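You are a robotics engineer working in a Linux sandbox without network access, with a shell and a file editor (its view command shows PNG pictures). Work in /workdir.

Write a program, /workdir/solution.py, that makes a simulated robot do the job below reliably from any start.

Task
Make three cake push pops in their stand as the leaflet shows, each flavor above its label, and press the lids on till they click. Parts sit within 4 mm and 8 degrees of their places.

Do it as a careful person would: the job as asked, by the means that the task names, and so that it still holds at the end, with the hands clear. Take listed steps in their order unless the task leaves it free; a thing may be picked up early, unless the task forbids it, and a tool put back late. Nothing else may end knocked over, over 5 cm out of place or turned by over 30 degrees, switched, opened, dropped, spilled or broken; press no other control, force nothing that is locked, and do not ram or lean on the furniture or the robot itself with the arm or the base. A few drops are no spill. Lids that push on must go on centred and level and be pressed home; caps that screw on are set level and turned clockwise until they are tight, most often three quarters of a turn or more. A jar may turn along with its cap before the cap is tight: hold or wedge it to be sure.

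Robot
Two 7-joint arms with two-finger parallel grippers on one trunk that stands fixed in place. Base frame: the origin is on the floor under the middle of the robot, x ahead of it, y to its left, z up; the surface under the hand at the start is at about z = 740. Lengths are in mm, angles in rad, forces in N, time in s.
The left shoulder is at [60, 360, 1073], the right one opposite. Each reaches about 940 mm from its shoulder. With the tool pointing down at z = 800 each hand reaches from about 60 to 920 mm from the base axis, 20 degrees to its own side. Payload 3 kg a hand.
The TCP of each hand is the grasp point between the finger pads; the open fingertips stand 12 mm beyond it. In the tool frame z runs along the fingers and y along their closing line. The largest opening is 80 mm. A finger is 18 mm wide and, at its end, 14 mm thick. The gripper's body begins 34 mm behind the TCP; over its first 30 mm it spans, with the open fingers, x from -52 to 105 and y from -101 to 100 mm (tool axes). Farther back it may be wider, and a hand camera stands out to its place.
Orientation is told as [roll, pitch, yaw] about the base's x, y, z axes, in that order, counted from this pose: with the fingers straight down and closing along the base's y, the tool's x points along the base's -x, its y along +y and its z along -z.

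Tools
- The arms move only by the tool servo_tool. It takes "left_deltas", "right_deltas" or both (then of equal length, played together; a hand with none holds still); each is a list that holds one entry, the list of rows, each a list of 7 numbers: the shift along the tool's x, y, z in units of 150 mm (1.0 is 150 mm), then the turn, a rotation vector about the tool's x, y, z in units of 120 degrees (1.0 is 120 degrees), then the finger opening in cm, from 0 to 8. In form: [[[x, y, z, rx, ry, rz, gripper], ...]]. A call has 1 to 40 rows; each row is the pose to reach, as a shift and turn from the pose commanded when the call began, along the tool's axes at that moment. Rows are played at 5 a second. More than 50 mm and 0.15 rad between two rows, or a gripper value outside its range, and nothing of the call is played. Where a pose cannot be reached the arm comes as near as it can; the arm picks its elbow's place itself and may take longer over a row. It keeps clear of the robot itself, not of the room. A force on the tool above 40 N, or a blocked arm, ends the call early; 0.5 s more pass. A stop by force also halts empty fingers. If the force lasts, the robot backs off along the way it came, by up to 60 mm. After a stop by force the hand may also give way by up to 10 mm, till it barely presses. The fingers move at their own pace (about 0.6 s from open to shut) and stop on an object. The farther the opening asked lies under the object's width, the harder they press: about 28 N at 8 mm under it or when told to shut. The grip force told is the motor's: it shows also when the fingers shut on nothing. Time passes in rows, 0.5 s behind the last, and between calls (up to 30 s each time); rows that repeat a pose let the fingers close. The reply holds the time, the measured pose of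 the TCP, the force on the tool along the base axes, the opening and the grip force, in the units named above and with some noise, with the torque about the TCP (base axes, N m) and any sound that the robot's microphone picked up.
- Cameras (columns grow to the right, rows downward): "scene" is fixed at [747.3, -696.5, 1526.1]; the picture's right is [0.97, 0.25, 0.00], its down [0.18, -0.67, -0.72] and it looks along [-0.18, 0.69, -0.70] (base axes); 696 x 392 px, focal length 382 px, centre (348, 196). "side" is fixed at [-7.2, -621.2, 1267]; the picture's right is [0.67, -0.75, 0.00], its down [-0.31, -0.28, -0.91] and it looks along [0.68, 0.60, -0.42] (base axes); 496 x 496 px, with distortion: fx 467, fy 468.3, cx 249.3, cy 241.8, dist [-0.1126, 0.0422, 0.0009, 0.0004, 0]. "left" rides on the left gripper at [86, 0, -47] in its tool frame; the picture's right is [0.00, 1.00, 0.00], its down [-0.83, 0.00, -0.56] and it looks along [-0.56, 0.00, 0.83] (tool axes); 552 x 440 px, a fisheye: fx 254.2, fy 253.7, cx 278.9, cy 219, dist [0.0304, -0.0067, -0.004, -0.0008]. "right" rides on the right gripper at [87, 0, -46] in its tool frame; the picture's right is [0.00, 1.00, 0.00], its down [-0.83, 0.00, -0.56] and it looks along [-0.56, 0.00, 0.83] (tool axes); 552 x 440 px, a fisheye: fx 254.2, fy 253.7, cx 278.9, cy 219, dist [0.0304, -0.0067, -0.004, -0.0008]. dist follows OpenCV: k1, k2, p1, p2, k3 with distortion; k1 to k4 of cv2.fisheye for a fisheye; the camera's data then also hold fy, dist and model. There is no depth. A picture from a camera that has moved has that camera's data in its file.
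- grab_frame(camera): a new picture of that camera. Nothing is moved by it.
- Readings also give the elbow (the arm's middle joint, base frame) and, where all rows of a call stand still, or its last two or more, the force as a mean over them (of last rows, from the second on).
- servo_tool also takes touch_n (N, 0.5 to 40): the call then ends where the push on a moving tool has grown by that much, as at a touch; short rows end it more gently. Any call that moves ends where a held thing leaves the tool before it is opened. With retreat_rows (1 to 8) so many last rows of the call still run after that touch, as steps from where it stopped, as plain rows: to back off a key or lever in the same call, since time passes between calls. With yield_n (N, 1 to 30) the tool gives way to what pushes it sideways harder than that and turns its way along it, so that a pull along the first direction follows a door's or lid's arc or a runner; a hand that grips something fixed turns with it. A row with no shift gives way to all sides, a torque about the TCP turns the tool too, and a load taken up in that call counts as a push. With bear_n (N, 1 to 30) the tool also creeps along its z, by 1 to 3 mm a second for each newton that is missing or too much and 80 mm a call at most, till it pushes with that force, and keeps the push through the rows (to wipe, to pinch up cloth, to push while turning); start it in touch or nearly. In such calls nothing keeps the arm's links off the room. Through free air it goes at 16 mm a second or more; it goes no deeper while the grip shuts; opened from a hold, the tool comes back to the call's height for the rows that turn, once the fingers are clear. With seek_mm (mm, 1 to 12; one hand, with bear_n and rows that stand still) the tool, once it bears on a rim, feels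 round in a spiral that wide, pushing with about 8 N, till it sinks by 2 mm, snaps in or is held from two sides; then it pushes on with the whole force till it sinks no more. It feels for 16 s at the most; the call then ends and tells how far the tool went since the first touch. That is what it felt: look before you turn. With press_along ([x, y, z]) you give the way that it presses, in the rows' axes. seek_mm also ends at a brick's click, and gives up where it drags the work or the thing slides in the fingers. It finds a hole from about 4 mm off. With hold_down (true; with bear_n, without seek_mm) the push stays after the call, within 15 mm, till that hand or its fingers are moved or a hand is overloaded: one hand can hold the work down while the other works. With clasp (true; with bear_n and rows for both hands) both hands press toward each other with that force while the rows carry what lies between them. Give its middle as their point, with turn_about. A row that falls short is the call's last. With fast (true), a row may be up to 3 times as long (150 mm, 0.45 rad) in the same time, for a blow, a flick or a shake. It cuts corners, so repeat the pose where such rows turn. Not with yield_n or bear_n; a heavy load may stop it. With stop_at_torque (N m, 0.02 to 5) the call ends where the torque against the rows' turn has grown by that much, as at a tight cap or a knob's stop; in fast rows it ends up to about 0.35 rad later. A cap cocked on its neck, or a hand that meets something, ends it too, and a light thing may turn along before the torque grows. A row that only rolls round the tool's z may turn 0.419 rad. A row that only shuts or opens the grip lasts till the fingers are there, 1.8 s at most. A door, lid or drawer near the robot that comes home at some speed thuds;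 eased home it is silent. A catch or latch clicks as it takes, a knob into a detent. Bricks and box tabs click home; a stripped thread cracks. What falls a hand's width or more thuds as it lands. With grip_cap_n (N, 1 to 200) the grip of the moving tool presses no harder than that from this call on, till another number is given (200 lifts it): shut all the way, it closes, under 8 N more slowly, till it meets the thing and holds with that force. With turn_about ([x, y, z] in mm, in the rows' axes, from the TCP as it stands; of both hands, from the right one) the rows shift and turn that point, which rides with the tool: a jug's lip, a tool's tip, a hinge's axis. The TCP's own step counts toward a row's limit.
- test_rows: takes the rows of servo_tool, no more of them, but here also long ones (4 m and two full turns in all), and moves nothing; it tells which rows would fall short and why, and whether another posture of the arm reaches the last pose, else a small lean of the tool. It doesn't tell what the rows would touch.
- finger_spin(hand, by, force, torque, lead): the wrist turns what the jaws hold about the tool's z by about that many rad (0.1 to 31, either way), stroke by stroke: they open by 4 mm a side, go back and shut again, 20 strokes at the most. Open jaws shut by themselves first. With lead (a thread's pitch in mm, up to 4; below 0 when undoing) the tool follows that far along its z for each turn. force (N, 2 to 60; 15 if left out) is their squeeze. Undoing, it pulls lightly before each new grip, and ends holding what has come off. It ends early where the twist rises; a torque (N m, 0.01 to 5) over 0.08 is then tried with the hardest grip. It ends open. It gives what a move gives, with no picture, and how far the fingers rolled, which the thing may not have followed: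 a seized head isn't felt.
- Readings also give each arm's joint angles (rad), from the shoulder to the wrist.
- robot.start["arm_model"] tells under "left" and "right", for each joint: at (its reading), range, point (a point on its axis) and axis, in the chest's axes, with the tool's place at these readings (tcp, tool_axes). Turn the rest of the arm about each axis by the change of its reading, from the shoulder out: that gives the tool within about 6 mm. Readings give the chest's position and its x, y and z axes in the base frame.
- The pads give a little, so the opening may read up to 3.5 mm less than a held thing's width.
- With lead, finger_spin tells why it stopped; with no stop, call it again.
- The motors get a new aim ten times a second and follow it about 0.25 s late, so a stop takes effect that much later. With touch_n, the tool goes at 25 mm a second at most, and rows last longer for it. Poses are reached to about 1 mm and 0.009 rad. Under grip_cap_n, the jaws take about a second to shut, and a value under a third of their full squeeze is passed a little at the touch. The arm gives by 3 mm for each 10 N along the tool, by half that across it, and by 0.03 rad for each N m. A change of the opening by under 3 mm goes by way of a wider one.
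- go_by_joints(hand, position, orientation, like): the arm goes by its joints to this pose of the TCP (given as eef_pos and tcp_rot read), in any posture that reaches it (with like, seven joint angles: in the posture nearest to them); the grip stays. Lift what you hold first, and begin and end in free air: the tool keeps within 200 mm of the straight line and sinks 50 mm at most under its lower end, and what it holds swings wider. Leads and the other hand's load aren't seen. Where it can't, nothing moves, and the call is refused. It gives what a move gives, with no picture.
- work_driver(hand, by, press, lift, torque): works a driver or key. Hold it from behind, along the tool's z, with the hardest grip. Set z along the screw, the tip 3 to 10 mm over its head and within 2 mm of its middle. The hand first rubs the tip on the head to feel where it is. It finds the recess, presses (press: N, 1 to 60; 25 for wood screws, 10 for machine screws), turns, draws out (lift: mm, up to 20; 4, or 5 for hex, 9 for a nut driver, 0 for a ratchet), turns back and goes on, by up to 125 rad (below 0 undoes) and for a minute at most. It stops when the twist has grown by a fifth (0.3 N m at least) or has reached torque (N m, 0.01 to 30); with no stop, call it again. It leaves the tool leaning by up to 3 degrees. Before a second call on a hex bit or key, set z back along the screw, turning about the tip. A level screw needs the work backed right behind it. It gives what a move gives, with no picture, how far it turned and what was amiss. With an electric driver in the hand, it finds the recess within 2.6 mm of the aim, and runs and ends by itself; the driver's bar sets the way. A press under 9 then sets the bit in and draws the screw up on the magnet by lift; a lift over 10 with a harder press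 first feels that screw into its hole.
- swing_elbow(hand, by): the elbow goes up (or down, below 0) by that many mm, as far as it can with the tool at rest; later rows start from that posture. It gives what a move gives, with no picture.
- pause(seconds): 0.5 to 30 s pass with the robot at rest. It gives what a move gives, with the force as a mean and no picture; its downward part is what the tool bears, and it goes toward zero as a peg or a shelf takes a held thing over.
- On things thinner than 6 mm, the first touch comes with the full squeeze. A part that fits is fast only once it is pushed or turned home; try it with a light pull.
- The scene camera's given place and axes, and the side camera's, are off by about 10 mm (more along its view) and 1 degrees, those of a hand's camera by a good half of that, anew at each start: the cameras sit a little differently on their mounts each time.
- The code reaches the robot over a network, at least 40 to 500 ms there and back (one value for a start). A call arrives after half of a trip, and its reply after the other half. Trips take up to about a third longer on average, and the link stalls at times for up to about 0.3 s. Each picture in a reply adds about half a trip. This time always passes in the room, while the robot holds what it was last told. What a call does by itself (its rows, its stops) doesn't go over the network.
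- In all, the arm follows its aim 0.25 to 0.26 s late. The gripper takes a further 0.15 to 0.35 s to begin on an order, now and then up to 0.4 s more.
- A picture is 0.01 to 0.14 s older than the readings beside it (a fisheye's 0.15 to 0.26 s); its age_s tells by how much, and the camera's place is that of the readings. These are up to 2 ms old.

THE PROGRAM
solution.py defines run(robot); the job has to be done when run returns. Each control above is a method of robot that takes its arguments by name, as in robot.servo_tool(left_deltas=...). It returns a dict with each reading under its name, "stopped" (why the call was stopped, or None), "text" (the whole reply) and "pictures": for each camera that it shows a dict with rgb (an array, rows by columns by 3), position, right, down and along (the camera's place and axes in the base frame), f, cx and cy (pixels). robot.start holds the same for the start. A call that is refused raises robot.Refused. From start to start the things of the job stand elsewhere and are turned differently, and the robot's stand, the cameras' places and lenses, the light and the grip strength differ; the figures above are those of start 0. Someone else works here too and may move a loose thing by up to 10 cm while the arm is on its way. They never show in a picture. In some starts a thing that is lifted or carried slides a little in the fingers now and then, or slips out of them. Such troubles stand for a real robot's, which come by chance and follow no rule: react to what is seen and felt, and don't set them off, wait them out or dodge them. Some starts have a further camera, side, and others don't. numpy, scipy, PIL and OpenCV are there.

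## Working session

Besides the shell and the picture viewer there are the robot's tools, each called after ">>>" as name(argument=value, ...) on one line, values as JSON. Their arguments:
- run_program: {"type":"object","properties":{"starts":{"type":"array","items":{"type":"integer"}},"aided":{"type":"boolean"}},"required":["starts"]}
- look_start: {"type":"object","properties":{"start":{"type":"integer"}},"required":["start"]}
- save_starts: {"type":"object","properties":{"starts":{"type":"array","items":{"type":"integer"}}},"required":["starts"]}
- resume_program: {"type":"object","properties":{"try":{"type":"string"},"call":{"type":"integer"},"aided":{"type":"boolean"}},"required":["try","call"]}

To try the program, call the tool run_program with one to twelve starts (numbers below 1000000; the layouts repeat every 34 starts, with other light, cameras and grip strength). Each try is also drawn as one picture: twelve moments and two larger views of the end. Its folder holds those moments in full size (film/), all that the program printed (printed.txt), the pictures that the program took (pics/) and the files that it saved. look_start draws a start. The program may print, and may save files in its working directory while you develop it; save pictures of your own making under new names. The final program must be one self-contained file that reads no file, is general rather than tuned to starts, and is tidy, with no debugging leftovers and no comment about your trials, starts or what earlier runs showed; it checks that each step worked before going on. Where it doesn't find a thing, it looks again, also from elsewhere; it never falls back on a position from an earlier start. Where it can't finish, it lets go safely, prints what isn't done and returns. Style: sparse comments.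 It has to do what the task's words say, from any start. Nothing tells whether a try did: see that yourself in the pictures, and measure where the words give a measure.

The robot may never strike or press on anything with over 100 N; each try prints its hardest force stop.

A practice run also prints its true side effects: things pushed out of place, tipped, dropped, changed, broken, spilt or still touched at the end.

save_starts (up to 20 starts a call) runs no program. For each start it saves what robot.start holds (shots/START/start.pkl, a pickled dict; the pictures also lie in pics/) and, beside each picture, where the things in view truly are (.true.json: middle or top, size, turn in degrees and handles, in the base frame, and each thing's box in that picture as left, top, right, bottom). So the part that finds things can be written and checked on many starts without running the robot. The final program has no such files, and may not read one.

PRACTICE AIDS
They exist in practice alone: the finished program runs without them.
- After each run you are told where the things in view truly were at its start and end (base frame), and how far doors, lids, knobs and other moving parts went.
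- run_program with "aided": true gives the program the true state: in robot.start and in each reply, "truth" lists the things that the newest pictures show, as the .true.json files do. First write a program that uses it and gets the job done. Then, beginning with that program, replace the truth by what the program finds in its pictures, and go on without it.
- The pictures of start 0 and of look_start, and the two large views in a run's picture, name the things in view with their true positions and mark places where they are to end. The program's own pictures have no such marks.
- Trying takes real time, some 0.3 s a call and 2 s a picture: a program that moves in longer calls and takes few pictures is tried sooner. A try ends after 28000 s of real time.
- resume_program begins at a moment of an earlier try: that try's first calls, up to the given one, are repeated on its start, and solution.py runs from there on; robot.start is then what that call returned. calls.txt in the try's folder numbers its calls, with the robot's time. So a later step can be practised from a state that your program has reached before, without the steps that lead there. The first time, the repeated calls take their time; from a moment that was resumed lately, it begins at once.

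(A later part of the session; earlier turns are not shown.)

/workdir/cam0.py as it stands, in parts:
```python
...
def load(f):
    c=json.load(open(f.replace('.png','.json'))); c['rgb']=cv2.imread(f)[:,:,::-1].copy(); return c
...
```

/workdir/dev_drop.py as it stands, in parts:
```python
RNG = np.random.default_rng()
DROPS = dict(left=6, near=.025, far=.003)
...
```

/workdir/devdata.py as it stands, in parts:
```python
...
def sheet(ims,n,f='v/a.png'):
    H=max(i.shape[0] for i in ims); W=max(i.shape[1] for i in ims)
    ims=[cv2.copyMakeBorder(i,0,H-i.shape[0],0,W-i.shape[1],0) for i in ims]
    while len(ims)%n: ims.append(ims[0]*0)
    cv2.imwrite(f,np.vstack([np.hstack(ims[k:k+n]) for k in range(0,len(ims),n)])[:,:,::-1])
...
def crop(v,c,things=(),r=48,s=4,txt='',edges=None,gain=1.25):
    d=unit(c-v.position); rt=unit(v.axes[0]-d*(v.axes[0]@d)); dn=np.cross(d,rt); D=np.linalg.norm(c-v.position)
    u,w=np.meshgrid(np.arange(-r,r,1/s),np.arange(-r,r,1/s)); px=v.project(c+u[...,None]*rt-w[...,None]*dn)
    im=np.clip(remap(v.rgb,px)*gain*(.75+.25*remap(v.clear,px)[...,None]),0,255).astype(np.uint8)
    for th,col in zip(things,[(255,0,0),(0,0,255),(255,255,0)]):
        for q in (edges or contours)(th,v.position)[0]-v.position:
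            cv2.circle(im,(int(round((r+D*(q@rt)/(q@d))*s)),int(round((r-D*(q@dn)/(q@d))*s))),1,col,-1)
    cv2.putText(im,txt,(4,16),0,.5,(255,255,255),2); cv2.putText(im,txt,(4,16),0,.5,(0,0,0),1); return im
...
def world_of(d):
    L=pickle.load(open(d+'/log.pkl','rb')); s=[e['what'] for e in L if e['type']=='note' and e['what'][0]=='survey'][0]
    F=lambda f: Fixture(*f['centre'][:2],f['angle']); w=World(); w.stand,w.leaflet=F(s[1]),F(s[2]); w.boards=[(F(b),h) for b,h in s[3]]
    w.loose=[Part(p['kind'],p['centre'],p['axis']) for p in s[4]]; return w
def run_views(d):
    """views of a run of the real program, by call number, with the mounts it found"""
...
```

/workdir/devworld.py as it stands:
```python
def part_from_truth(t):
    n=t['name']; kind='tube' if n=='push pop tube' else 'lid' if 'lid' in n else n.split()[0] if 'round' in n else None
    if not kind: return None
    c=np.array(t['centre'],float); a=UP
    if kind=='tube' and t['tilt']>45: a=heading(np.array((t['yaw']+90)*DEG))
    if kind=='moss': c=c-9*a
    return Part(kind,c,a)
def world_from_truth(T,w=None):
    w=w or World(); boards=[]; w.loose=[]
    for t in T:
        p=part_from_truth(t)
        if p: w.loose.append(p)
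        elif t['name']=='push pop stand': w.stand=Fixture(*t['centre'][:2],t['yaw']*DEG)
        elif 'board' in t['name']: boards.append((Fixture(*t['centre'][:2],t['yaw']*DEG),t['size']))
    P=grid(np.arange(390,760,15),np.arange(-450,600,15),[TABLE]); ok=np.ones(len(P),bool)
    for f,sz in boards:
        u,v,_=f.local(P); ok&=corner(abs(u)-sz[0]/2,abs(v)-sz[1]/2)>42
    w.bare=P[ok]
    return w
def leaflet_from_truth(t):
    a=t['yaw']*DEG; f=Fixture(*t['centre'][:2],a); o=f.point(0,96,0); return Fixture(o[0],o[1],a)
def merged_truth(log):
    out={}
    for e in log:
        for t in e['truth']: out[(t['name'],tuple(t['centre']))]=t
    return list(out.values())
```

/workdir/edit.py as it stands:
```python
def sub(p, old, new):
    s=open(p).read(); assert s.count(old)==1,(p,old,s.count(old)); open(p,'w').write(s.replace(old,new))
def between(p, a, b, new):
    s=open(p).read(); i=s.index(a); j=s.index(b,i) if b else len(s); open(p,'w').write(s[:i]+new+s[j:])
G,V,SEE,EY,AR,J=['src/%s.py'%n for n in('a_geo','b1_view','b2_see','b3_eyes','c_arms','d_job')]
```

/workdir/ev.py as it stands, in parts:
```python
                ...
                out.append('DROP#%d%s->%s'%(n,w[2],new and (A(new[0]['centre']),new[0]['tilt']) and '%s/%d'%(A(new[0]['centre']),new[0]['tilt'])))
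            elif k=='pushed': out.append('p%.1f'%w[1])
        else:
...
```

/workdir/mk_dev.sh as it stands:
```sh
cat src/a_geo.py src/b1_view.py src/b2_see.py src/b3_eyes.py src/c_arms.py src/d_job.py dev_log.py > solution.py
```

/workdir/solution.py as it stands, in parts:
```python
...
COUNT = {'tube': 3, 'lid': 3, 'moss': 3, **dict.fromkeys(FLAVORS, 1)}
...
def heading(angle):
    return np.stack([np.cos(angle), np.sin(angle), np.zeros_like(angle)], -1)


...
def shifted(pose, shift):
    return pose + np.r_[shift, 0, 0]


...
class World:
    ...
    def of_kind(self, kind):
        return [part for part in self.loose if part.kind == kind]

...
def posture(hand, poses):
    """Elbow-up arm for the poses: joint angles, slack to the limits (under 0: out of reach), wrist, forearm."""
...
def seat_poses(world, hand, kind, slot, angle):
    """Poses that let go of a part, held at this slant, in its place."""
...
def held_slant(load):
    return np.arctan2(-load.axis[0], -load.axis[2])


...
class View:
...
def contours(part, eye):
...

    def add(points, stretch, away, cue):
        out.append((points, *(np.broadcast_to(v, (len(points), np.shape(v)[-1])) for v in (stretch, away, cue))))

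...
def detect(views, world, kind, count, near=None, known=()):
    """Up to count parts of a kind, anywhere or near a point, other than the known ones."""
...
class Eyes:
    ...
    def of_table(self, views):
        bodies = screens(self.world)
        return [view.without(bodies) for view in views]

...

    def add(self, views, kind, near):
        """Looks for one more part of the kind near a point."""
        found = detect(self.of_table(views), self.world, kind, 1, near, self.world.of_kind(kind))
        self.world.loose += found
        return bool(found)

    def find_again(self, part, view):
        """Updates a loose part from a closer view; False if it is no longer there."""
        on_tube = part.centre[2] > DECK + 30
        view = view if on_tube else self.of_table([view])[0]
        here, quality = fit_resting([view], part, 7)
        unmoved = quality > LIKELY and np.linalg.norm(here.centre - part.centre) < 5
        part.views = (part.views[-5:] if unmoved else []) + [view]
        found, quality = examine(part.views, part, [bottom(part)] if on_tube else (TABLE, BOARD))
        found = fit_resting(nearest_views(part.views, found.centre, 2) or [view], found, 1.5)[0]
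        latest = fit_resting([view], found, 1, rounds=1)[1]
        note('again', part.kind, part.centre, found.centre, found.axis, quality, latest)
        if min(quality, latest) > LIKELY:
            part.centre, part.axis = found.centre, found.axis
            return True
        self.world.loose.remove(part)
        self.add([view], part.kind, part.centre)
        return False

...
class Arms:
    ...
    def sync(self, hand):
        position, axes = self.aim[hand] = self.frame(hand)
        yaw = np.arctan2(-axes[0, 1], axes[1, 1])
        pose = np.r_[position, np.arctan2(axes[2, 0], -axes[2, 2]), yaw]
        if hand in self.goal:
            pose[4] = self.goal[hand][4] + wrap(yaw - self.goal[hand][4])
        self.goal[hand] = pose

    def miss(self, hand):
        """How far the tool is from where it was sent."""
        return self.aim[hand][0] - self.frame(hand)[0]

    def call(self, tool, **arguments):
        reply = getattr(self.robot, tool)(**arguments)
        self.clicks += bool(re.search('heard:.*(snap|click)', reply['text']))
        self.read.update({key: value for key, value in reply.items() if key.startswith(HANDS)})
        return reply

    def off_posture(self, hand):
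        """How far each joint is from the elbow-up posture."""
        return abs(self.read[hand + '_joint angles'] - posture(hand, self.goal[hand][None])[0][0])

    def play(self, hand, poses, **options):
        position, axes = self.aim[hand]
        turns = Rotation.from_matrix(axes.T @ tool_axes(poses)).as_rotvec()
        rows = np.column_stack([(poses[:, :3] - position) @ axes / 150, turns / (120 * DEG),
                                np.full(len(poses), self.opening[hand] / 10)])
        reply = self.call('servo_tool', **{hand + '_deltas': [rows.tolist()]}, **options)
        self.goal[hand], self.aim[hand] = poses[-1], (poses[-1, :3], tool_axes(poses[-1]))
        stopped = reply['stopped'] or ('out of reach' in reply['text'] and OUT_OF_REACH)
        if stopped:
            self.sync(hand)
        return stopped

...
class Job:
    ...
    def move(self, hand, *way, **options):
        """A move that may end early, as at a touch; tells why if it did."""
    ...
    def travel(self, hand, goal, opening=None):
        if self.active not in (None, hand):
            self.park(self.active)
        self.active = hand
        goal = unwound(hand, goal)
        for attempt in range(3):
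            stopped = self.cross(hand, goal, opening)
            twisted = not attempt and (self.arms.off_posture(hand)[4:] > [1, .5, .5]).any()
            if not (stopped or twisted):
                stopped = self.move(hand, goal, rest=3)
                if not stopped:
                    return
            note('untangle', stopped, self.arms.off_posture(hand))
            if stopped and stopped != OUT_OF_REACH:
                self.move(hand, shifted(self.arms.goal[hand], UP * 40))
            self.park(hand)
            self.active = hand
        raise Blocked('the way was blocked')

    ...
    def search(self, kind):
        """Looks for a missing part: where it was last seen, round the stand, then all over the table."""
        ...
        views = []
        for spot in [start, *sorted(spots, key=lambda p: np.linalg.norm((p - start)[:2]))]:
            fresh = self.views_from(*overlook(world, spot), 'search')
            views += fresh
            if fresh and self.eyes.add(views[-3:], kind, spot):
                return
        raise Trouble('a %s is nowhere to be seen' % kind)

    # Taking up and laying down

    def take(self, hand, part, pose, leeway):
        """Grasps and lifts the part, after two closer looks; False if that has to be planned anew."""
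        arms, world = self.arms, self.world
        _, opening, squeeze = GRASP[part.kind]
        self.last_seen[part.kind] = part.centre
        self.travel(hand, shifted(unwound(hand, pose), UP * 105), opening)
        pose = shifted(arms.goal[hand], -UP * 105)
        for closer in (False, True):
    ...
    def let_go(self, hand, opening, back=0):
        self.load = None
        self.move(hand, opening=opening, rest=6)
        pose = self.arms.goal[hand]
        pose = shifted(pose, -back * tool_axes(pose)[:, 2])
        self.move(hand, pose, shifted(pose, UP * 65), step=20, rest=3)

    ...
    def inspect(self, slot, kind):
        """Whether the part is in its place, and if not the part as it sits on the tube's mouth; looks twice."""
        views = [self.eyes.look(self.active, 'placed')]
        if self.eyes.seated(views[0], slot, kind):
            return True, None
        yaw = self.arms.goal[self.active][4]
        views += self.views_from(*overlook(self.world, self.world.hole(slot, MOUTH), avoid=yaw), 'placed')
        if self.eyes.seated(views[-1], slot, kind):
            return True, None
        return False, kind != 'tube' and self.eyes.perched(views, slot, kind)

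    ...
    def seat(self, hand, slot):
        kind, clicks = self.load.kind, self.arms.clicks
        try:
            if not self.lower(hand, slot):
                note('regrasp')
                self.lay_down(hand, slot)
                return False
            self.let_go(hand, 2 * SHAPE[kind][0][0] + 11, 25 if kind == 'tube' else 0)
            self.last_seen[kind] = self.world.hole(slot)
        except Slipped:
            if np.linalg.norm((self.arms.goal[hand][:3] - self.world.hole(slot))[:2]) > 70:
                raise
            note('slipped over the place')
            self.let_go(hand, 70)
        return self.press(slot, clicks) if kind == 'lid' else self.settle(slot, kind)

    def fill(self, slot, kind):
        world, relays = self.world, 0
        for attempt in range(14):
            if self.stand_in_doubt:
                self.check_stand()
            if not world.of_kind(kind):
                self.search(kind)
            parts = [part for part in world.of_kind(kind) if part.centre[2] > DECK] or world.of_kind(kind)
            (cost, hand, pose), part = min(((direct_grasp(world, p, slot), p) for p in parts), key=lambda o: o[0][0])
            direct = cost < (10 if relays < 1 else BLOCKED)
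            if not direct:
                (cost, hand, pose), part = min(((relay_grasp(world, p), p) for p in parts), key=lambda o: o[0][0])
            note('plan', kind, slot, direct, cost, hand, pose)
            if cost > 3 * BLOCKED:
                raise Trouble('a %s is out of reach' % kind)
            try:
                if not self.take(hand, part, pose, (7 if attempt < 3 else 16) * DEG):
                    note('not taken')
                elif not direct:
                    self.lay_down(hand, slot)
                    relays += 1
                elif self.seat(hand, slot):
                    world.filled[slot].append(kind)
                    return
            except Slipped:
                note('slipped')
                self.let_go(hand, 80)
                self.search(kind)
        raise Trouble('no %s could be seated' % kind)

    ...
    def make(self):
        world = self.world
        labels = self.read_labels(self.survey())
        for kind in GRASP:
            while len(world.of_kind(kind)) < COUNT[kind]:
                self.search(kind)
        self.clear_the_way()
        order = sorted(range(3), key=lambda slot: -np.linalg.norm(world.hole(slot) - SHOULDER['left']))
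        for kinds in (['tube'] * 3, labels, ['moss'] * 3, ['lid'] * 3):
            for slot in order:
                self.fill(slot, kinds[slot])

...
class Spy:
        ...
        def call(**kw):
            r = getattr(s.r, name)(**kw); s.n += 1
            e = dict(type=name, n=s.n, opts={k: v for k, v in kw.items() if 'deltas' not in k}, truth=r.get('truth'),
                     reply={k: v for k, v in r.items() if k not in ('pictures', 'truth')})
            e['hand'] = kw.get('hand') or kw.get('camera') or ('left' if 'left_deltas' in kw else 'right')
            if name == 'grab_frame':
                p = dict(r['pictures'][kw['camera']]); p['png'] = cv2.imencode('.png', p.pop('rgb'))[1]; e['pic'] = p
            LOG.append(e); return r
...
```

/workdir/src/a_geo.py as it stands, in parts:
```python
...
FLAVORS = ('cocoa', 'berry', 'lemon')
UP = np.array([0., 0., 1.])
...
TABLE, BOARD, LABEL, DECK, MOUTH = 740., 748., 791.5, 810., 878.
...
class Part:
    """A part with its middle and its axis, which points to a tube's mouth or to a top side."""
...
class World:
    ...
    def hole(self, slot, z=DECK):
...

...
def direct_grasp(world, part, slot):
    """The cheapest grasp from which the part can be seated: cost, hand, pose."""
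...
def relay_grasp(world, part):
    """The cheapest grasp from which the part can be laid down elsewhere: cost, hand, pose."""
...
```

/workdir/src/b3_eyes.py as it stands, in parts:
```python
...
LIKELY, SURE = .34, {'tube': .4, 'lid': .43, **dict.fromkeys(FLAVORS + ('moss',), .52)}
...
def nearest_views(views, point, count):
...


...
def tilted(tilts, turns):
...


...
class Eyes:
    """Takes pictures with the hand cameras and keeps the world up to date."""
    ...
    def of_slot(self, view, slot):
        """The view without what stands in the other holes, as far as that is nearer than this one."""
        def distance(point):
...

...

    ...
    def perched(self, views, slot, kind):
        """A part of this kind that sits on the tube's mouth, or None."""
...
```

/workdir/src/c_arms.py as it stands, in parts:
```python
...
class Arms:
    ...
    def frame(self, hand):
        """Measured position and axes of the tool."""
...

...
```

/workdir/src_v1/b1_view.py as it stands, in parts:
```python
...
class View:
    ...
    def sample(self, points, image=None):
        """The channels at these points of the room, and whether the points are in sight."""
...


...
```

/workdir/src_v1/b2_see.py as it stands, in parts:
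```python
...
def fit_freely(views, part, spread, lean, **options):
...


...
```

```bash
cd /workdir && export OMP_NUM_THREADS=1 && python3 ev.py runs/019_*
```

```text
019_start0 |tu |tu |tu DROP#70[626 430 908]->[582 412 833]/88 slipped#70 s |tu |le again(0.12,0.12)#99 nt#99 |le held(11mm,0deg,q0.70)#110 |be thud DROP#125[634  63 927]->[647  46 812]/0 slipped#125 s |be |co |mo thud DROP#177[666  70 929]->[ 851 -207  821]/0 slipped over the place#177 seated([-1 -2 -1],q0.21)#180 seated([ 1 -2 -2],q0.24)#183 perched([665 104 878],q0.25)#183 |mo SLIP#195@[651.2, -16.8, 863.7] thud slipped#195 s |mo |mo> |mo s |mo |li snap p894.0 |li SLIP#313@[668.6, -240.7, 953.6] slipped#313 s |li tilt16 nt#323 |li thud DROP#332[583  84 919]->[582 126 957]/2 slipped over the place#332 seated([ 2 -4 -3],q0.31)#335 seated([-1 -2  3],q0.31)#340 perched([587 121 872],q0.33)#340 |li held(3mm,0deg,q0.58)#353 snap p894.1 s |li snap p893.9
019_start10 |tu |tu |tu |co |be held(4mm,7deg,q0.66)#111 |le |mo untangle#144 thud DROP#145[ 552  276 1079]->[] slipped#145 s s s s s s untangle#167 s s s s s s s s s s s s s s s s s s s
019_start16 |tu |tu |tu held(4mm,0deg,q0.46)#73 |le untangle#88 |be |co tilt21 tilt21 SLIP#124@[538.9, -10.8, 831.8] slipped#124 s |co tilt22 tilt20 |mo |mo |mo |li snap p894.2 |li thud DROP#236[652 277 920]->[ 625 -206  752]/0 slipped over the place#236 seated([-1 -1 -1],q0.29)#239 seated([3 2 2],q0.30)#242 perched([645 335 871],q0.32)#242 |li> again(0.12,0.12)#250 nt#250 |li SLIP#261@[640.6, 168.7, 918.4] thud slipped#261 s |li snap p894.0 s |li snap p894.4
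019_start4 |tu> |tu |tu> |tu |tu> |tu |co tilt19 tilt18 |be tilt22 tilt23 |le |mo |mo |mo |li snap p894.0 |li snap p894.3 |li snap p894.1
019_start5 |tu> |tu |tu> |tu |tu> |tu DROP#130[558 138 960]->[748  18 765]/90 slipped over the place#130 seated([-1  2 -3],q0.21)#133 seated([ 2 -2  2],q0.23)#136 s |tu> again(0.28,0.28)#142 nt#142 |tu> |tu untangle#166 |le |be |co tilt16 tilt15 |mo |mo |mo9 |li snap p894.0 |li snap p894.0 |li snap p894.4
019_start8 |tu DROP#36[ 662 -142  935]->[722 -71 764]/90 slipped over the place#36 seated([-0 -1  5],q0.25)#39 seated([ 2 -1  5],q0.24)#45 |tu held(3mm,3deg,q0.40)#58 short9#62 |tu thud DROP#74[661  15 961]->[755  11 826]/90 slipped#74 s |tu> untangle#88 |tu untangle#106 s s s s |tu>11 held(19mm,23deg,q0.49)#150 |tu short3#169 |le |be |co tilt19 tilt21 |mo |mo |mo |li snap p894.1 |li tilt12 tilt12 DROP#320[ 767 -208  839]->[ 770 -210  817]/12 slipped#320 s |li tilt13 tilt12 short3#341 snap p893.8 |li snap p893.9
```

```bash
cd /workdir && export OMP_NUM_THREADS=1 && cat > t_x.py <<'EOF'
exec(open('devdata.py').read())
for d in sorted(glob.glob('runs/01[789]_*')):
    L=pickle.load(open(d+'/log.pkl','rb'))
    for i,e in enumerate(L):
        if e['type']=='note' and e['what'][0]=='untangle':
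            l=[f for f in L[:i] if f['type']!='note'][-1]; r=l['reply']; h=l['hand']
            pose=np.r_[r[h+'_eef_pos'],r[h+'_tcp_rot'][1:]]
            print(d[5:],l['n'],h[0],e['what'][1],'load' if r[h+'_gripper_force']>3 and r[h+'_gripper_width']>5 else '    ',pose[:3].round(),np.degrees(pose[3:]).round(),'\n     is',np.array(r[h+'_joint angles']),'want',posture(h,pose[None])[0][0],r[h+'_elbow'])
EOF
python3 t_x.py; grep -l swing_elbow runs/*/solution.py | head
```

```text
017_start2 77 l False      [ 403.    2. 1000.] [ 45. -45.] 
     is [-1.35 -1.1   1.7   1.6   0.66  2.11 -0.64] want [ 0.8   0.42 -0.    1.67  0.01  1.84  0.01] [78.3, 62.7, 1211.5]
017_start22 109 l False load [674. 151. 929.] [0. 3.] 
     is [-1.89 -0.85  2.    1.75  0.86  1.13 -0.12] want [ 0.33  0.46 -0.    1.81  0.    0.88  0.38] [213.8, 136.0, 1254.1]
017_start27 187 l False load [446. 241. 929.] [  -7. -175.] 
     is [-1.46  0.78  1.71  2.55 -0.84  1.07 -2.14] want [ 0.28 -0.13 -0.    2.61  0.07  0.78 -2.81] [166.2, 560.4, 1306.6]
017_start27 200 l False      [448.  25. 960.] [  8. -37.] 
     is [-0.66  0.76  1.5   2.16 -0.79  1.21  0.61] want [ 0.71  0.11 -0.    2.22  0.01  0.95  0.05] [284.5, 429.3, 1298.2]
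017_start29 273 r False load [450.  42. 817.] [ -23. -180.] 
     is [-0.27  1.09  1.12  1.89 -0.76  1.15 -1.94] want [ 0.73  0.57  0.    1.93  0.32  0.97 -2.63] [366.5, -366.1, 1188.4]
017_start3 94 l False      [ 457. -117.  999.] [  8. -53.] 
     is [-1.25 -0.9   1.78  1.69  0.83  1.45 -0.55] want [ 0.88  0.36  0.    1.74 -0.01  1.17 -0.04] [57.4, 92.0, 1255.4]
017_start30 291 r False load [418. -70. 818.] [-30. 180.] 
     is [-0.59  1.01  1.18  2.16 -0.69  1.16 -2.06] want [ 0.59  0.42  0.    2.19  0.34  1.01 -2.8 ] [339.7, -454.1, 1214.0]
019_start10 144 l False load [599. 221. 928.] [8. 2.] 
     is [-1.72 -0.85  1.8   2.01  0.9   1.24 -0.31] want [ 0.24  0.27 -0.    2.08  0.05  0.92  0.25] [177.1, 126.4, 1268.5]
019_start10 167 l False      [392. 153. 976.] [ 0. 45.] 
     is [-0.68 -0.93  1.22  2.62  0.95  1.18  0.64] want [ 0.56 -0.33  0.    2.69 -0.    0.78  1.35] [-76.2, 147.0, 1285.5]
019_start16 88 l False load [736. 332. 930.] [ 0. -4.] 
     is [-2.21 -1.    1.94  1.62  0.98  1.24 -0.54] want [ 0.04  0.54  0.    1.68 -0.    0.93 -0.02] [291.4, 181.2, 1219.9]
019_start5 166 l False load [563. 141. 960.] [ -45. -141.] 
     is [-0.9   1.29  1.48  1.83 -0.52  1.44 -1.67] want [ 0.21  0.42 -0.    1.82  0.59  1.48 -2.48] [314.9, 547.7, 1151.5]
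019_start8 88 l False load [465. 156. 864.] [ -15. -135.] 
     is [-0.88  0.48  1.21  2.48 -0.35  0.64 -1.74] want [ 0.42  0.15 -0.    2.47  0.42  0.66 -2.29] [229.5, 443.3, 1341.8]
019_start8 106 l False load [635. -60. 960.] [ -45. -125.] 
     is [-0.37  1.36  1.4   1.41 -0.55  1.2  -1.38] want [ 0.45  0.71 -0.    1.39  0.81  1.3  -2.06] [378.3, 396.2, 1126.3]
```

```bash
cd /workdir && export OMP_NUM_THREADS=1 && cat > t_x.py <<'EOF'
exec(open('devdata.py').read())
get,L=run_views('runs/019_start10')
c=np.array([604,219,880.]); vs=[get(e['n']) for e in L if 'pic' in e and e['n']>145]
print([(v.n,[(t['centre'],t['tilt']) for t in v.truth if 'moss' in t['name']]) for v in vs[:8]])
vs=sorted([v for v in vs if v.sample(c[None])[1][0]],key=lambda v:np.linalg.norm(v.position-c))[:8]
sheet([crop(v,c,r=55,s=3,txt='%d %s'%(v.n,(v.position-c).round())) for v in vs],4)
EOF
python3 t_x.py
```

```text
[(150, [([449.0, 88.0, 761.0], 0), ([604.0, 219.0, 885.0], 55), ([811.0, -191.0, 761.0], 0)]), (153, [([449.0, 88.0, 761.0], 0), ([604.0, 219.0, 885.0], 55), ([811.0, -191.0, 761.0], 0)]), (156, [([449.0, 88.0, 761.0], 0), ([604.0, 219.0, 885.0], 55), ([811.0, -191.0, 761.0], 0)]), (159, [([449.0, 88.0, 761.0], 0), ([604.0, 219.0, 885.0], 55), ([811.0, -191.0, 761.0], 0)]), (162, [([449.0, 88.0, 761.0], 0), ([604.0, 219.0, 885.0], 55), ([811.0, -191.0, 761.0], 0)]), (165, [([449.0, 88.0, 761.0], 0), ([604.0, 219.0, 885.0], 55), ([811.0, -191.0, 761.0], 0)]), (173, [([449.0, 88.0, 761.0], 0), ([604.0, 219.0, 885.0], 55), ([811.0, -191.0, 761.0], 0)]), (176, [([449.0, 88.0, 761.0], 0), ([604.0, 219.0, 885.0], 55), ([811.0, -191.0, 761.0], 0)])]
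```

View /workdir/v/a.png

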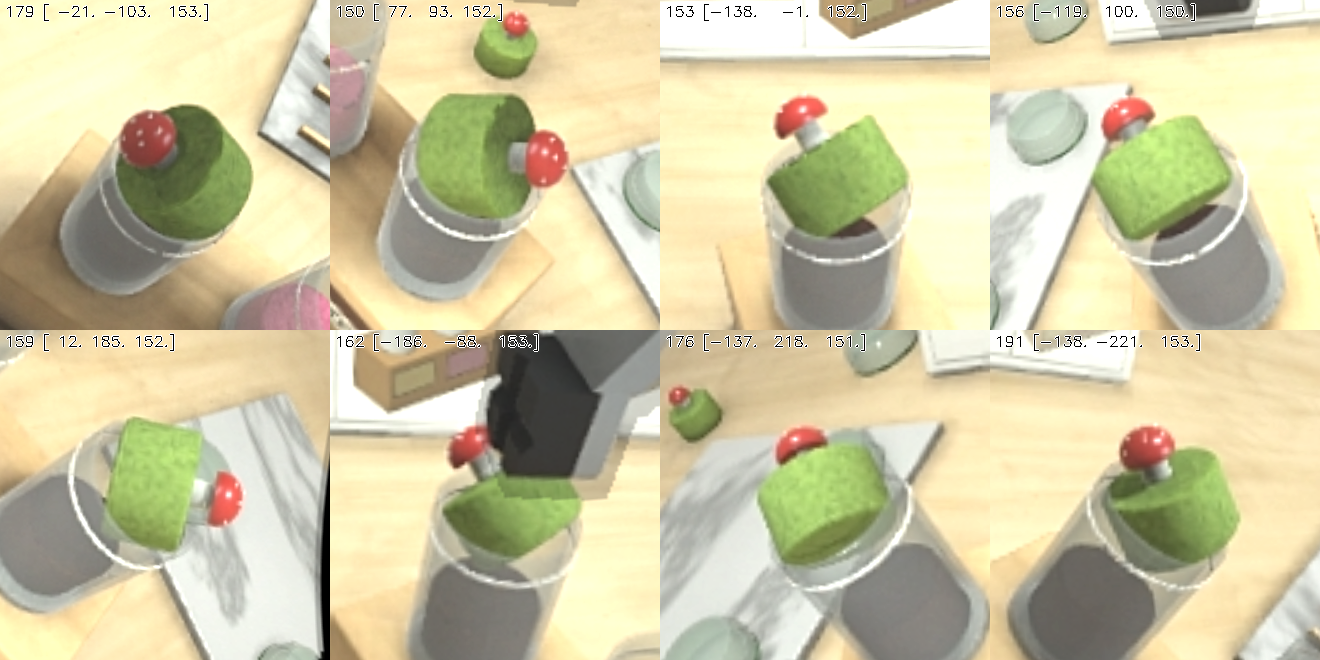

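```bash
cd /workdir && export OMP_NUM_THREADS=1 && cat > e1.py <<'EOF'
exec(open('edit.py').read())
between(EY, "    def perched(", None, '''    def perched(self, views, slot, kind):
        """A part of this kind that sits on the tube's mouth, or None."""
        views = [self.of_slot(view, slot) for view in nearest_views(views, self.world.hole(slot, MOUTH), 2)]
        if not views:
            return None
        axes = [UP, -UP, *tilted([26, 55, 90, 130][:3 if kind in FLAVORS else 4], range(0, 360, 45))]
        rough = [fit_freely(views, Part(kind, self.world.hole(slot, z), axis), 6, .2, rounds=1)
                 for z in (MOUTH, MOUTH + 13) for axis in axes]
        part, quality = max((fit_freely(views, guess, 4, .15) for guess, _ in sorted(rough, key=lambda f: -f[1])[:6]),
                            key=lambda f: f[1])
        note('perched', kind, part.centre, part.axis, quality)
        return part if quality > SURE[kind] else None
''')
EOF
python3 e1.py && cat > t_x.py <<'EOF'
exec(open('devdata.py').read())
def note(*a): print('   ',a[1:])
d='runs/019_start10'; get,L=run_views(d); w=world_of(d); w.loose=[]; w.filled=[['tube','cocoa']]*3
E=Eyes(None,w); slot=int(np.argmin([np.linalg.norm(w.hole(s)[:2]-[599,223]) for s in range(3)]))
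for ns in ((150,),(153,),(150,153),(156,159)):
    t0=time.time(); p=E.perched([get(n) for n in ns],slot,'moss'); print(ns,round(time.time()-t0,1))
    if p:
        w.loose=[p]; print('direct',direct_grasp(w,p,slot),'relay',relay_grasp(w,p)); w.loose=[]
for k in ('moss','lid','berry'): E.perched([get(150),get(153)],1,k)
# lids: present and absent
for d in sorted(glob.glob('runs/019_*'))+['runs/017_start3','runs/017_start59','runs/017_start22']:
    get,L=run_views(d); w=world_of(d); w.loose=[]; w.filled=[['tube']]*3; E=Eyes(None,w)
    for i,e in enumerate(L):
        if e.get('tag')=='placed' and L[i+1]['what'][1]=='lid':
            v=get(e['n']); slot=int(np.argmin([np.linalg.norm((w.hole(s)-v.frame[0])[:2]) for s in range(3)]))
            print(d[5:],e['n'],'seated q %.2f'%L[i+1]['what'][4],end=''); E.perched([v],slot,'lid')
EOF
python3 t_x.py
```

```text
    ('moss', array([598.79, 222.86, 880.37]), array([ 0.62, -0.55,  0.56]), np.float64(0.6409800395070986))
(150,) 5.1
direct (np.float64(10.386790332417586), 'left', array([606.54, 215.93, 887.31,   0.79,  -0.73])) relay (np.float64(4.557082867422074), 'left', array([606.63, 215.85, 887.31,   0.4 ,  -0.7 ]))
    ('moss', array([598.72, 223.19, 879.55]), array([ 0.61, -0.53,  0.59]), np.float64(0.687007936214475))
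(153,) 4.8
direct (np.float64(10.171092861959046), 'left', array([606.37, 216.6 , 886.92,   0.92,  -0.71])) relay (np.float64(4.731520175433845), 'left', array([606.44, 216.54, 886.92,   0.4 ,  -0.68]))
    ('moss', array([598.53, 222.84, 879.78]), array([ 0.61, -0.53,  0.59]), np.float64(0.643087620955359))
(150, 153) 9.3
direct (np.float64(9.70095510866745), 'left', array([606.17, 216.26, 887.18,   0.92,  -0.71])) relay (np.float64(4.4267684234604285), 'left', array([606.24, 216.2 , 887.18,   0.38,  -0.68]))
    ('moss', array([598.64, 222.9 , 879.39]), array([ 0.62, -0.53,  0.57]), np.float64(0.6715478508675403))
(156, 159) 9.3
direct (np.float64(10.563240285298072), 'left', array([606.44, 216.22, 886.52,   0.92,  -0.71])) relay (np.float64(4.560869541267797), 'left', array([606.53, 216.15, 886.52,   0.4 ,  -0.68]))
    ('moss', array([520.07, 250.51, 872.46]), array([ 0.08,  0.08, -0.99]), np.float64(0.26470433707240437))
    ('lid', array([522.88, 252.18, 878.07]), array([ 0.05,  0.04, -1.  ]), np.float64(0.25964939634154544))
    ('berry', array([519.08, 250.15, 871.75]), array([-0.24, -0.12,  0.96]), np.float64(0.3013014454913623))
019_start0 297 seated q 0.59    ('lid', array([663.59, 106.79, 883.39]), array([0.02, 0.01, 1.  ]), np.float64(0.5928041648665642))
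019_start0 335 seated q 0.31    ('lid', array([583.07, 131.75, 857.51]), array([-0.61,  0.62, -0.49]), np.float64(0.4345861777938546))
019_start0 340 seated q 0.31    ('lid', array([584.52, 130.34, 894.37]), array([ 0.02,  0.91, -0.41]), np.float64(0.4445026409096031))
019_start16 222 seated q 0.57    ('lid', array([732.43, 332.37, 883.67]), array([0.03, 0.02, 1.  ]), np.float64(0.573658187386519))
019_start16 239 seated q 0.29    ('lid', array([644.82, 329.25, 861.5 ]), array([ 0.61, -0.47, -0.64]), np.float64(0.40046137977280666))
019_start16 242 seated q 0.30    ('lid', array([663.86, 340.43, 875.99]), array([-0.42, -0.02,  0.91]), np.float64(0.40532891434119667))
019_start4 305 seated q 0.53    ('lid', array([464.77, 215.99, 882.46]), array([-0.31, -0.05,  0.95]), np.float64(0.5299365649395104))
019_start5 338 seated q 0.56    ('lid', array([566.83,  55.39, 879.54]), array([ 0.3 , -0.31,  0.9 ]), np.float64(0.6363214600058169))
019_start8 344 seated q 0.53    ('lid', array([634.84, -63.88, 882.31]), array([-0.15, -0.25,  0.96]), np.float64(0.5683079405846883))
019_start8 366 seated q 0.55    ('lid', array([608.37,  20.41, 880.08]), array([-0.37,  0.08,  0.93]), np.float64(0.6469839885342478))
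017_start3 258 seated q 0.29    ('lid', array([660.1 ,  62.64, 874.09]), array([0.49, 0.85, 0.21]), np.float64(0.395014803660156))
017_start3 263 seated q 0.26    ('lid', array([669.24,  63.3 , 858.37]), array([-0.  ,  0.87, -0.5 ]), np.float64(0.42629349553490387))
017_start59 210 seated q 0.56    ('lid', array([725.97, 223.4 , 881.59]), array([-0.29, -0.08,  0.95]), np.float64(0.5905421137370589))
017_start59 237 seated q 0.56    ('lid', array([672.33,  65.73, 883.4 ]), array([0.02, 0.02, 1.  ]), np.float64(0.5553283162678655))
017_start59 260 seated q 0.55    ('lid', array([702.21, 147.77, 879.93]), array([0.36, 0.3 , 0.88]), np.float64(0.6547516592225905))
017_start22 218 seated q 0.57    ('lid', array([758.3 , 167.57, 883.63]), array([0.03, 0.  , 1.  ]), np.float64(0.5673744229790757))
017_start22 240 seated q 0.54    ('lid', array([674.  , 151.55, 884.18]), array([0.03, 0.  , 1.  ]), np.float64(0.5358442662135134))
017_start22 266 seated q 0.56    ('lid', array([593.07, 134.54, 878.8 ]), array([0.48, 0.02, 0.88]), np.float64(0.6418582201648857))
```

```bash
cd /workdir && export OMP_NUM_THREADS=1 && cat > e1.py <<'EOF'
exec(open('edit.py').read())
between(EY, "    def perched(", None, '''    def perched(self, views, slot, kind):
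        """A part of this kind that sits on the tube's mouth, or None."""
        views = [self.of_slot(view, slot) for view in nearest_views(views, self.world.hole(slot, MOUTH), 2)]
        if kind == 'tube' or not views:
            return None
        axes = [UP, *tilted([15] if kind == 'lid' else [26, 55, 90, 130], range(0, 360, 45))]
        rough = [fit_freely(views, Part(kind, self.world.hole(slot, z), axis), 6, .15, rounds=1)
                 for z in (MOUTH + 2, MOUTH + 13) for axis in axes]
        part, quality = max((fit_freely(views, guess, 3, .1) for guess, _ in sorted(rough, key=lambda f: -f[1])[:6]),
                            key=lambda f: f[1])
        note('perched', kind, part.centre, part.axis, quality)
        return part if quality > .48 else None
''')
between(EY, "    def add(", "    def find_again(", '''    def add(self, views, kind, near):
        """Looks for one more part of the kind near a point: on the table, then on the tubes."""
        world = self.world
        found = detect(self.of_table(views), world, kind, 1, near, world.of_kind(kind))
        for slot, filled in enumerate(world.filled):
            if not found and filled and kind not in filled and np.linalg.norm((world.hole(slot) - near)[:2]) < 130:
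                found = [part for part in [self.perched(views, slot, kind)] if part]
        world.loose += found
        return bool(found)

''')
sub(J, "return False, kind != 'tube' and self.eyes.perched(views, slot, kind)", "return False, self.eyes.perched(views, slot, kind)")
sub(J, "self.world.hole(slot))[:2]) > 70:", "self.world.hole(slot))[:2]) > 120:")
sub(J, """            if not world.of_kind(kind):
                self.search(kind)
""", """            self.find_missing(kind)
""")
sub(J, """                self.let_go(hand, 80)
                self.search(kind)
""", """                self.let_go(hand, 80)
""")
sub(J, """                    self.let_go(hand, 80)
                    self.search(part.kind)
""", """                    self.let_go(hand, 80)
                self.find_missing(part.kind)
""")
sub(J, """            while len(world.of_kind(kind)) < COUNT[kind]:
                self.search(kind)
""", """            self.find_missing(kind)
""")
sub(J, """    # Taking up and laying down
""", """    def find_missing(self, kind):
        while len(self.world.of_kind(kind)) + sum(kind in filled for filled in self.world.filled) < COUNT[kind]:
            self.search(kind)

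    # Taking up and laying down
""")
sub(J, """            twisted = not attempt and (self.arms.off_posture(hand)[4:] > [1, .5, .5]).any()
            if not (stopped or twisted):
""", """            if not stopped and self.arms.twisted(hand):
                self.arms.raise_elbow(hand)
            if not stopped and (attempt or not self.arms.twisted(hand)):
""")
sub(AR, """    def play(""", """    def twisted(self, hand):
        return (self.off_posture(hand)[4:] > [1, .5, .5]).any()

    def raise_elbow(self, hand):
        before = self.off_posture(hand)
        with contextlib.suppress(self.robot.Refused):
            self.call('swing_elbow', hand=hand, by=300)
        note('elbow', before, self.off_posture(hand), self.miss(hand))
        self.sync(hand)

    def play(""")
EOF
python3 e1.py && cat >> dev_drop.py <<'EOF'
old_lower = Job.lower
def tumble(self, hand, slot):
    kind = self.load.kind
    if kind != 'tube' and DROPS['tumbles'] and RNG.random() < .4 and self.arms.dropped.get(kind, 0) < (1 if kind in FLAVORS else 2):
        DROPS['tumbles'] -= 1; self.arms.dropped[kind] = self.arms.dropped.get(kind, 0) + 1
        poses, cost = seat_poses(self.world, hand, kind, slot, np.clip(held_slant(self.load), -.25, .25))
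        self.travel(hand, shifted(poses[cost.argmin()], UP * RNG.uniform(35, 60) + RNG.uniform(18, 38) * heading(RNG.uniform(0, 7))))
        note('drop', kind, self.arms.goal[hand][:3])
        self.move(hand, opening=80, rest=5)
    return old_lower(self, hand, slot)
Job.lower = tumble
DROPS.update(left=1, tumbles=5)
EOF
python3 - <<'EOF'
s=open('/workdir/ev.py').read()
s=s.replace("            elif k=='pushed':","""            elif k=='elbow': out.append('elbow(%.1f>%.1f,%.0fmm)#%d'%(w[1][4:].max(),w[2][4:].max(),np.linalg.norm(w[3]),n))
            elif k=='pushed':""")
open('/workdir/ev.py','w').write(s)
EOF
sh mk_dev.sh && cat dev_drop.py >> solution.py && python3 -c "import ast;ast.parse(open('solution.py').read())"
```

```text
(no output)
```

>>> run_program(starts=[10,18,19,23,32,27], aided=true)

```text
start 10: the program ran to its end; ended at 1741 s after 637 calls; force stops 0; side effects: pop moss broken; picture: runs/020_start10/film.png
truly, at the start (base frame, mm): push pop stand middle [518.0, 252.0, 775.0], turned 160.0 degrees; push pop tube middle [543.0, 461.0, 773.0], turned -114.0 degrees; push pop tube middle [576.0, 536.0, 773.0], turned -114.0 degrees; push pop tube middle [611.0, 615.0, 773.0], turned -114.0 degrees; cocoa sponge round middle [401.0, -69.0, 752.0], turned -153.0 degrees; berry sponge round middle [696.0, 197.0, 752.0], turned -89.0 degrees; lemon sponge round middle [651.0, -192.0, 752.0], turned 56.0 degrees; moss sponge round middle [449.0, 88.0, 761.0], turned 150.0 degrees; moss sponge round middle [705.0, 291.0, 761.0], turned 24.0 degrees; moss sponge round middle [811.0, -191.0, 761.0], turned -71.0 degrees; push pop lid middle [737.0, 39.0, 760.0], turned 142.0 degrees; push pop lid middle [591.0,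 37.0, 760.0], turned 94.0 degrees; push pop lid middle [877.0, -21.0, 752.0], turned -56.0 degrees; marble sponge board middle [668.0, -30.0, 744.0], turned -90.0 degrees
truly, at the end (base frame, mm): push pop stand middle [523.0, 240.0, 775.0], turned 157.0 degrees; push pop tube middle [602.0, 207.0, 814.0], turned -168.0 degrees; push pop tube middle [523.0, 240.0, 814.0], turned -161.0 degrees; push pop tube middle [445.0, 274.0, 814.0], turned -71.0 degrees; cocoa sponge round middle [602.0, 208.0, 826.0], turned -154.0 degrees; berry sponge round middle [521.0, 241.0, 826.0], turned -96.0 degrees; lemon sponge round middle [446.0, 273.0, 826.0], turned -51.0 degrees; moss sponge round middle [583.0, 253.0, 830.0], turned -153.0 degrees; moss sponge round middle [445.0, 274.0, 860.0], turned 123.0 degrees; moss sponge round middle [523.0, 241.0, 860.0], turned -71.0 degrees; push pop lid middle [602.0, 207.0, 882.0], turned 75.0 degrees; push pop lid middle [505.0, -113.0, 752.0], turned -25.0 degrees; push pop lid middle [877.0, -21.0, 752.0], turned -56.0 degrees; marble tube board middle [583.0, 536.0, 748.0], turned -114.0 degrees
Stopped: no lid could be seated
Not done: push pop 1 lacks its lid
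Not done: push pop 2 lacks its lid

start 18: the program ran to its end; ended at 1227 s after 459 calls; force stops 0; side effects: none; picture: runs/020_start18/film.png
truly, at the start (base frame, mm): push pop stand middle [512.0, 185.0, 775.0], turned -153.0 degrees; push pop tube middle [612.0, 433.0, 773.0], turned -56.0 degrees; push pop tube middle [567.0, 501.0, 773.0], turned -56.0 degrees; push pop tube middle [519.0, 573.0, 773.0], turned -56.0 degrees; cocoa sponge round middle [484.0, 16.0, 752.0], turned 158.0 degrees; berry sponge round middle [699.0, 116.0, 752.0], turned 121.0 degrees; lemon sponge round middle [619.0, 16.0, 760.0], turned -9.0 degrees; moss sponge round middle [772.0, 139.0, 761.0], turned -83.0 degrees; moss sponge round middle [763.0, 334.0, 761.0], turned 50.0 degrees; moss sponge round middle [887.0, -64.0, 761.0], turned -79.0 degrees; push pop lid middle [711.0, -131.0, 760.0], turned -137.0 degrees; push pop lid middle [735.0, -275.0, 752.0], turned -54.0 degrees; push pop lid middle [745.0, 37.0, 760.0], turned -8.0 degrees; marble sponge board middle [668.0, -80.0, 744.0], turned -90.0 degrees; marble tube board middle [570.0, 506.0, 748.0], turned -56.0 degrees; push pop leaflet middle [924.0, 204.0, 873.0], turned -90.0 degrees
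truly, at the end (base frame, mm): push pop stand middle [512.0, 185.0, 775.0], turned -153.0 degrees; push pop tube middle [436.0, 146.0, 814.0], turned 158.0 degrees; push pop tube middle [512.0, 186.0, 814.0], turned 158.0 degrees; push pop tube middle [588.0, 224.0, 814.0], turned 168.0 degrees; cocoa sponge round middle [588.0, 225.0, 826.0], turned 155.0 degrees; berry sponge round middle [512.0, 186.0, 826.0], turned 120.0 degrees; lemon sponge round middle [438.0, 145.0, 826.0], turned -134.0 degrees; moss sponge round middle [512.0, 185.0, 860.0], turned -100.0 degrees; moss sponge round middle [587.0, 224.0, 860.0], turned 48.0 degrees; moss sponge round middle [437.0, 145.0, 860.0], turned 38.0 degrees; push pop lid middle [588.0, 224.0, 882.0], turned 159.0 degrees; push pop lid middle [512.0, 186.0, 882.0], turned -55.0 degrees; push pop lid middle [463.0, -57.0, 752.0], turned -152.0 degrees; marble tube board middle [570.0, 506.0, 748.0], turned -56.0 degrees
Stopped: no lid could be seated
Not done: push pop 3 lacks its lid

start 19: the program ran to its end; ended at 568 s after 184 calls; force stops 0; side effects: none; picture: runs/020_start19/film.png
truly, at the start (base frame, mm): push pop stand middle [682.0, 139.0, 775.0], turned -89.0 degrees; push pop tube middle [608.0, 342.0, 773.0], turned -97.0 degrees; push pop tube middle [618.0, 423.0, 773.0], turned -97.0 degrees; push pop tube middle [628.0, 509.0, 773.0], turned -97.0 degrees; cocoa sponge round middle [748.0, -129.0, 760.0], turned -108.0 degrees; berry sponge round middle [567.0, 20.0, 752.0], turned 97.0 degrees; lemon sponge round middle [579.0, -204.0, 760.0], turned -4.0 degrees; moss sponge round middle [446.0, 129.0, 761.0], turned 77.0 degrees; moss sponge round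 middle [722.0, -193.0, 769.0], turned -79.0 degrees; moss sponge round middle [436.0, 35.0, 761.0], turned -99.0 degrees; push pop lid middle [539.0, 152.0, 752.0], turned 103.0 degrees; push pop lid middle [668.0, -293.0, 756.0], turned -111.0 degrees; push pop lid middle [871.0, -171.0, 752.0], turned 125.0 degrees; marble sponge board middle [685.0, -154.0, 744.0], turned -96.0 degrees; marble tube board middle [624.0, 424.0, 748.0], turned -97.0 degrees
truly, at the end (base frame, mm): push pop stand middle [682.0, 139.0, 775.0], turned -89.0 degrees; push pop tube middle [682.0, 224.0, 814.0], turned -150.0 degrees; push pop tube middle [682.0, 53.0, 814.0], turned -178.0 degrees; push pop tube middle [681.0, 138.0, 814.0], turned 135.0 degrees; cocoa sponge round middle [748.0, -129.0, 760.0], turned -108.0 degrees; berry sponge round middle [744.0, 105.0, 763.0], turned 80.0 degrees; lemon sponge round middle [683.0, 53.0, 826.0], turned 78.0 degrees; moss sponge round middle [446.0, 129.0, 761.0], turned 77.0 degrees; moss sponge round middle [722.0, -193.0, 769.0], turned -79.0 degrees; moss sponge round middle [436.0, 35.0, 761.0], turned -99.0 degrees; push pop lid middle [539.0, 152.0, 752.0], turned 103.0 degrees; push pop lid middle [668.0, -293.0, 756.0], turned -111.0 degrees; push pop lid middle [871.0, -171.0, 752.0], turned 125.0 degrees; marble tube board middle [624.0, 424.0, 748.0], turned -97.0 degrees
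Stopped: a berry is out of reach
Not done: push pop 1 lacks its flavor round, moss round, lid
Not done: push pop 2 lacks its flavor round, moss round, lid
Not done: push pop 3 lacks its moss round, lid

start 23: the program ran to its end; ended at 265 s after 79 calls; force stops 0; side effects: none; picture: runs/020_start23/film.png
truly, at the start (base frame, mm): push pop stand middle [658.0, -50.0, 775.0], turned -90.0 degrees; push pop tube middle [652.0, 184.0, 773.0], turned -92.0 degrees; push pop tube middle [655.0, 266.0, 773.0], turned -92.0 degrees; push pop tube middle [659.0, 352.0, 773.0], turned -92.0 degrees; cocoa sponge round middle [630.0, -536.0, 752.0], turned -165.0 degrees; berry sponge round middle [656.0, -230.0, 760.0], turned 51.0 degrees; lemon sponge round middle [467.0, -224.0, 752.0], turned -134.0 degrees; moss sponge round middle [618.0, -400.0, 769.0], turned -4.0 degrees; moss sponge round middle [748.0, 13.0, 761.0], turned -69.0 degrees; moss sponge round middle [481.0, -319.0, 761.0], turned -63.0 degrees; push pop lid middle [753.0, -202.0, 758.0], turned -70.0 degrees; push pop lid middle [542.0, -80.0, 752.0], turned -40.0 degrees; push pop lid middle [946.0, -370.0, 752.0], turned -10.0 degrees; marble sponge board middle [668.0, -330.0, 744.0], turned -90.0 degrees; marble tube board middle [661.0, 268.0, 748.0], turned -92.0 degrees
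truly, at the end (base frame, mm): push pop stand middle [658.0, -50.0, 775.0], turned -90.0 degrees; push pop tube middle [657.0, -49.0, 814.0], turned 146.0 degrees; push pop tube middle [658.0, -135.0, 814.0], turned 174.0 degrees; push pop tube middle [679.0, 113.0, 764.0], turned -115.0 degrees; cocoa sponge round middle [630.0, -536.0, 752.0], turned -165.0 degrees; berry sponge round middle [656.0, -230.0, 760.0], turned 51.0 degrees; lemon sponge round middle [467.0, -224.0, 752.0], turned -134.0 degrees; moss sponge round middle [618.0, -400.0, 769.0], turned -4.0 degrees; moss sponge round middle [748.0, 13.0, 761.0], turned -69.0 degrees; moss sponge round middle [481.0, -319.0, 761.0], turned -63.0 degrees; push pop lid middle [753.0, -202.0, 758.0], turned -70.0 degrees; push pop lid middle [542.0, -80.0, 752.0], turned -40.0 degrees; push pop lid middle [946.0, -370.0, 752.0], turned -10.0 degrees
Stopped: a tube is out of reach
Not done: push pop 1 lacks its tube, flavor round, moss round, lid
Not done: push pop 2 lacks its flavor round, moss round, lid
Not done: push pop 3 lacks its flavor round, moss round, lid

start 32: the program ran to its end; ended at 1363 s after 485 calls; force stops 2, the hardest at 43 N; side effects: pop moss broken; picture: runs/020_start32/film.png
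truly, at the start (base frame, mm): push pop stand middle [698.0, -7.0, 775.0], turned -94.0 degrees; push pop tube middle [722.0, 210.0, 773.0], turned -86.0 degrees; push pop tube middle [715.0, 292.0, 773.0], turned -86.0 degrees; push pop tube middle [709.0, 378.0, 773.0], turned -86.0 degrees; cocoa sponge round middle [794.0, -316.0, 760.0], turned 80.0 degrees; berry sponge round middle [802.0, -108.0, 752.0], turned 134.0 degrees; lemon sponge round middle [499.0, -322.0, 752.0], turned 138.0 degrees; moss sponge round middle [745.0, -450.0, 761.0], turned -74.0 degrees; moss sponge round middle [551.0, 10.0, 761.0], turned 143.0 degrees; moss sponge round middle [919.0, -266.0, 761.0], turned 166.0 degrees; push pop lid middle [713.0, -331.0, 760.0], turned 92.0 degrees; push pop lid middle [819.0, 53.0, 752.0], turned -129.0 degrees; push pop lid middle [646.0, -193.0, 760.0], turned 177.0 degrees; marble tube board middle [721.0, 294.0, 748.0], turned -86.0 degrees; marble sponge board middle [704.0, -295.0, 744.0], turned -84.0 degrees; push pop leaflet middle [977.0, 0.0, 873.0], turned -90.0 degrees
truly, at the end (base frame, mm): push pop stand middle [698.0, -6.0, 775.0], turned -94.0 degrees; push pop tube middle [698.0, -7.0, 814.0], turned 169.0 degrees; push pop tube middle [704.0, 79.0, 814.0], turned -163.0 degrees; push pop tube middle [692.0, -90.0, 814.0], turned -16.0 degrees; cocoa sponge round middle [705.0, 78.0, 826.0], turned -173.0 degrees; berry sponge round middle [699.0, -7.0, 826.0], turned 117.0 degrees; lemon sponge round middle [690.0, -91.0, 826.0], turned -177.0 degrees; moss sponge round middle [691.0, -90.0, 860.0], turned -67.0 degrees; moss sponge round middle [705.0, 80.0, 859.0], turned 49.0 degrees; moss sponge round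 middle [698.0, -5.0, 860.0], turned -93.0 degrees; push pop lid middle [692.0, -90.0, 882.0], turned 138.0 degrees; push pop lid middle [698.0, -7.0, 882.0], turned 40.0 degrees; push pop lid middle [868.0, 161.0, 767.0], turned 4.0 degrees
Stopped: no lid could be seated
Not done: push pop 1 lacks its lid

start 27: the program ran to its end; ended at 1246 s after 389 calls; force stops 0; side effects: none; picture: runs/020_start27/film.png
truly, at the start (base frame, mm): push pop stand middle [530.0, 237.0, 775.0], turned -2.0 degrees; push pop tube middle [615.0, 386.0, 773.0], turned -69.0 degrees; push pop tube middle [586.0, 462.0, 773.0], turned -69.0 degrees; push pop tube middle [555.0, 543.0, 773.0], turned -69.0 degrees; cocoa sponge round middle [601.0, -326.0, 752.0], turned 106.0 degrees; berry sponge round middle [712.0, 177.0, 752.0], turned -139.0 degrees; lemon sponge round middle [736.0, -139.0, 760.0], turned -179.0 degrees; moss sponge round middle [436.0, -151.0, 761.0], turned 135.0 degrees; moss sponge round middle [505.0, -258.0, 761.0], turned 12.0 degrees; moss sponge round middle [648.0, -110.0, 769.0], turned -13.0 degrees; push pop lid middle [448.0, 25.0, 752.0], turned -69.0 degrees; push pop lid middle [631.0, 130.0, 752.0], turned -87.0 degrees; push pop lid middle [712.0, -333.0, 752.0], turned -54.0 degrees; marble tube board middle [591.0, 466.0, 748.0], turned -69.0 degrees; marble sponge board middle [675.0, -129.0, 744.0], turned -90.0 degrees
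truly, at the end (base frame, mm): push pop stand middle [530.0, 237.0, 775.0], turned -2.0 degrees; push pop tube middle [445.0, 239.0, 814.0], turned -169.0 degrees; push pop tube middle [529.0, 237.0, 814.0], turned -161.0 degrees; push pop tube middle [615.0, 233.0, 814.0], turned 180.0 degrees; cocoa sponge round middle [444.0, 240.0, 826.0], turned 21.0 degrees; berry sponge round middle [528.0, 237.0, 826.0], turned -141.0 degrees; lemon sponge round middle [616.0, 235.0, 826.0], turned 127.0 degrees; moss sponge round middle [529.0, 238.0, 860.0], turned 140.0 degrees; moss sponge round middle [444.0, 239.0, 860.0], turned -123.0 degrees; moss sponge round middle [615.0, 234.0, 860.0], turned -15.0 degrees; push pop lid middle [615.0, 233.0, 882.0], turned -72.0 degrees; push pop lid middle [384.0, 0.0, 752.0], turned -29.0 degrees; push pop lid middle [529.0, 237.0, 882.0], turned -79.0 degrees; marble tube board middle [591.0, 466.0, 748.0], turned -69.0 degrees
Stopped: no lid could be seated
Not done: push pop 1 lacks its lid
```

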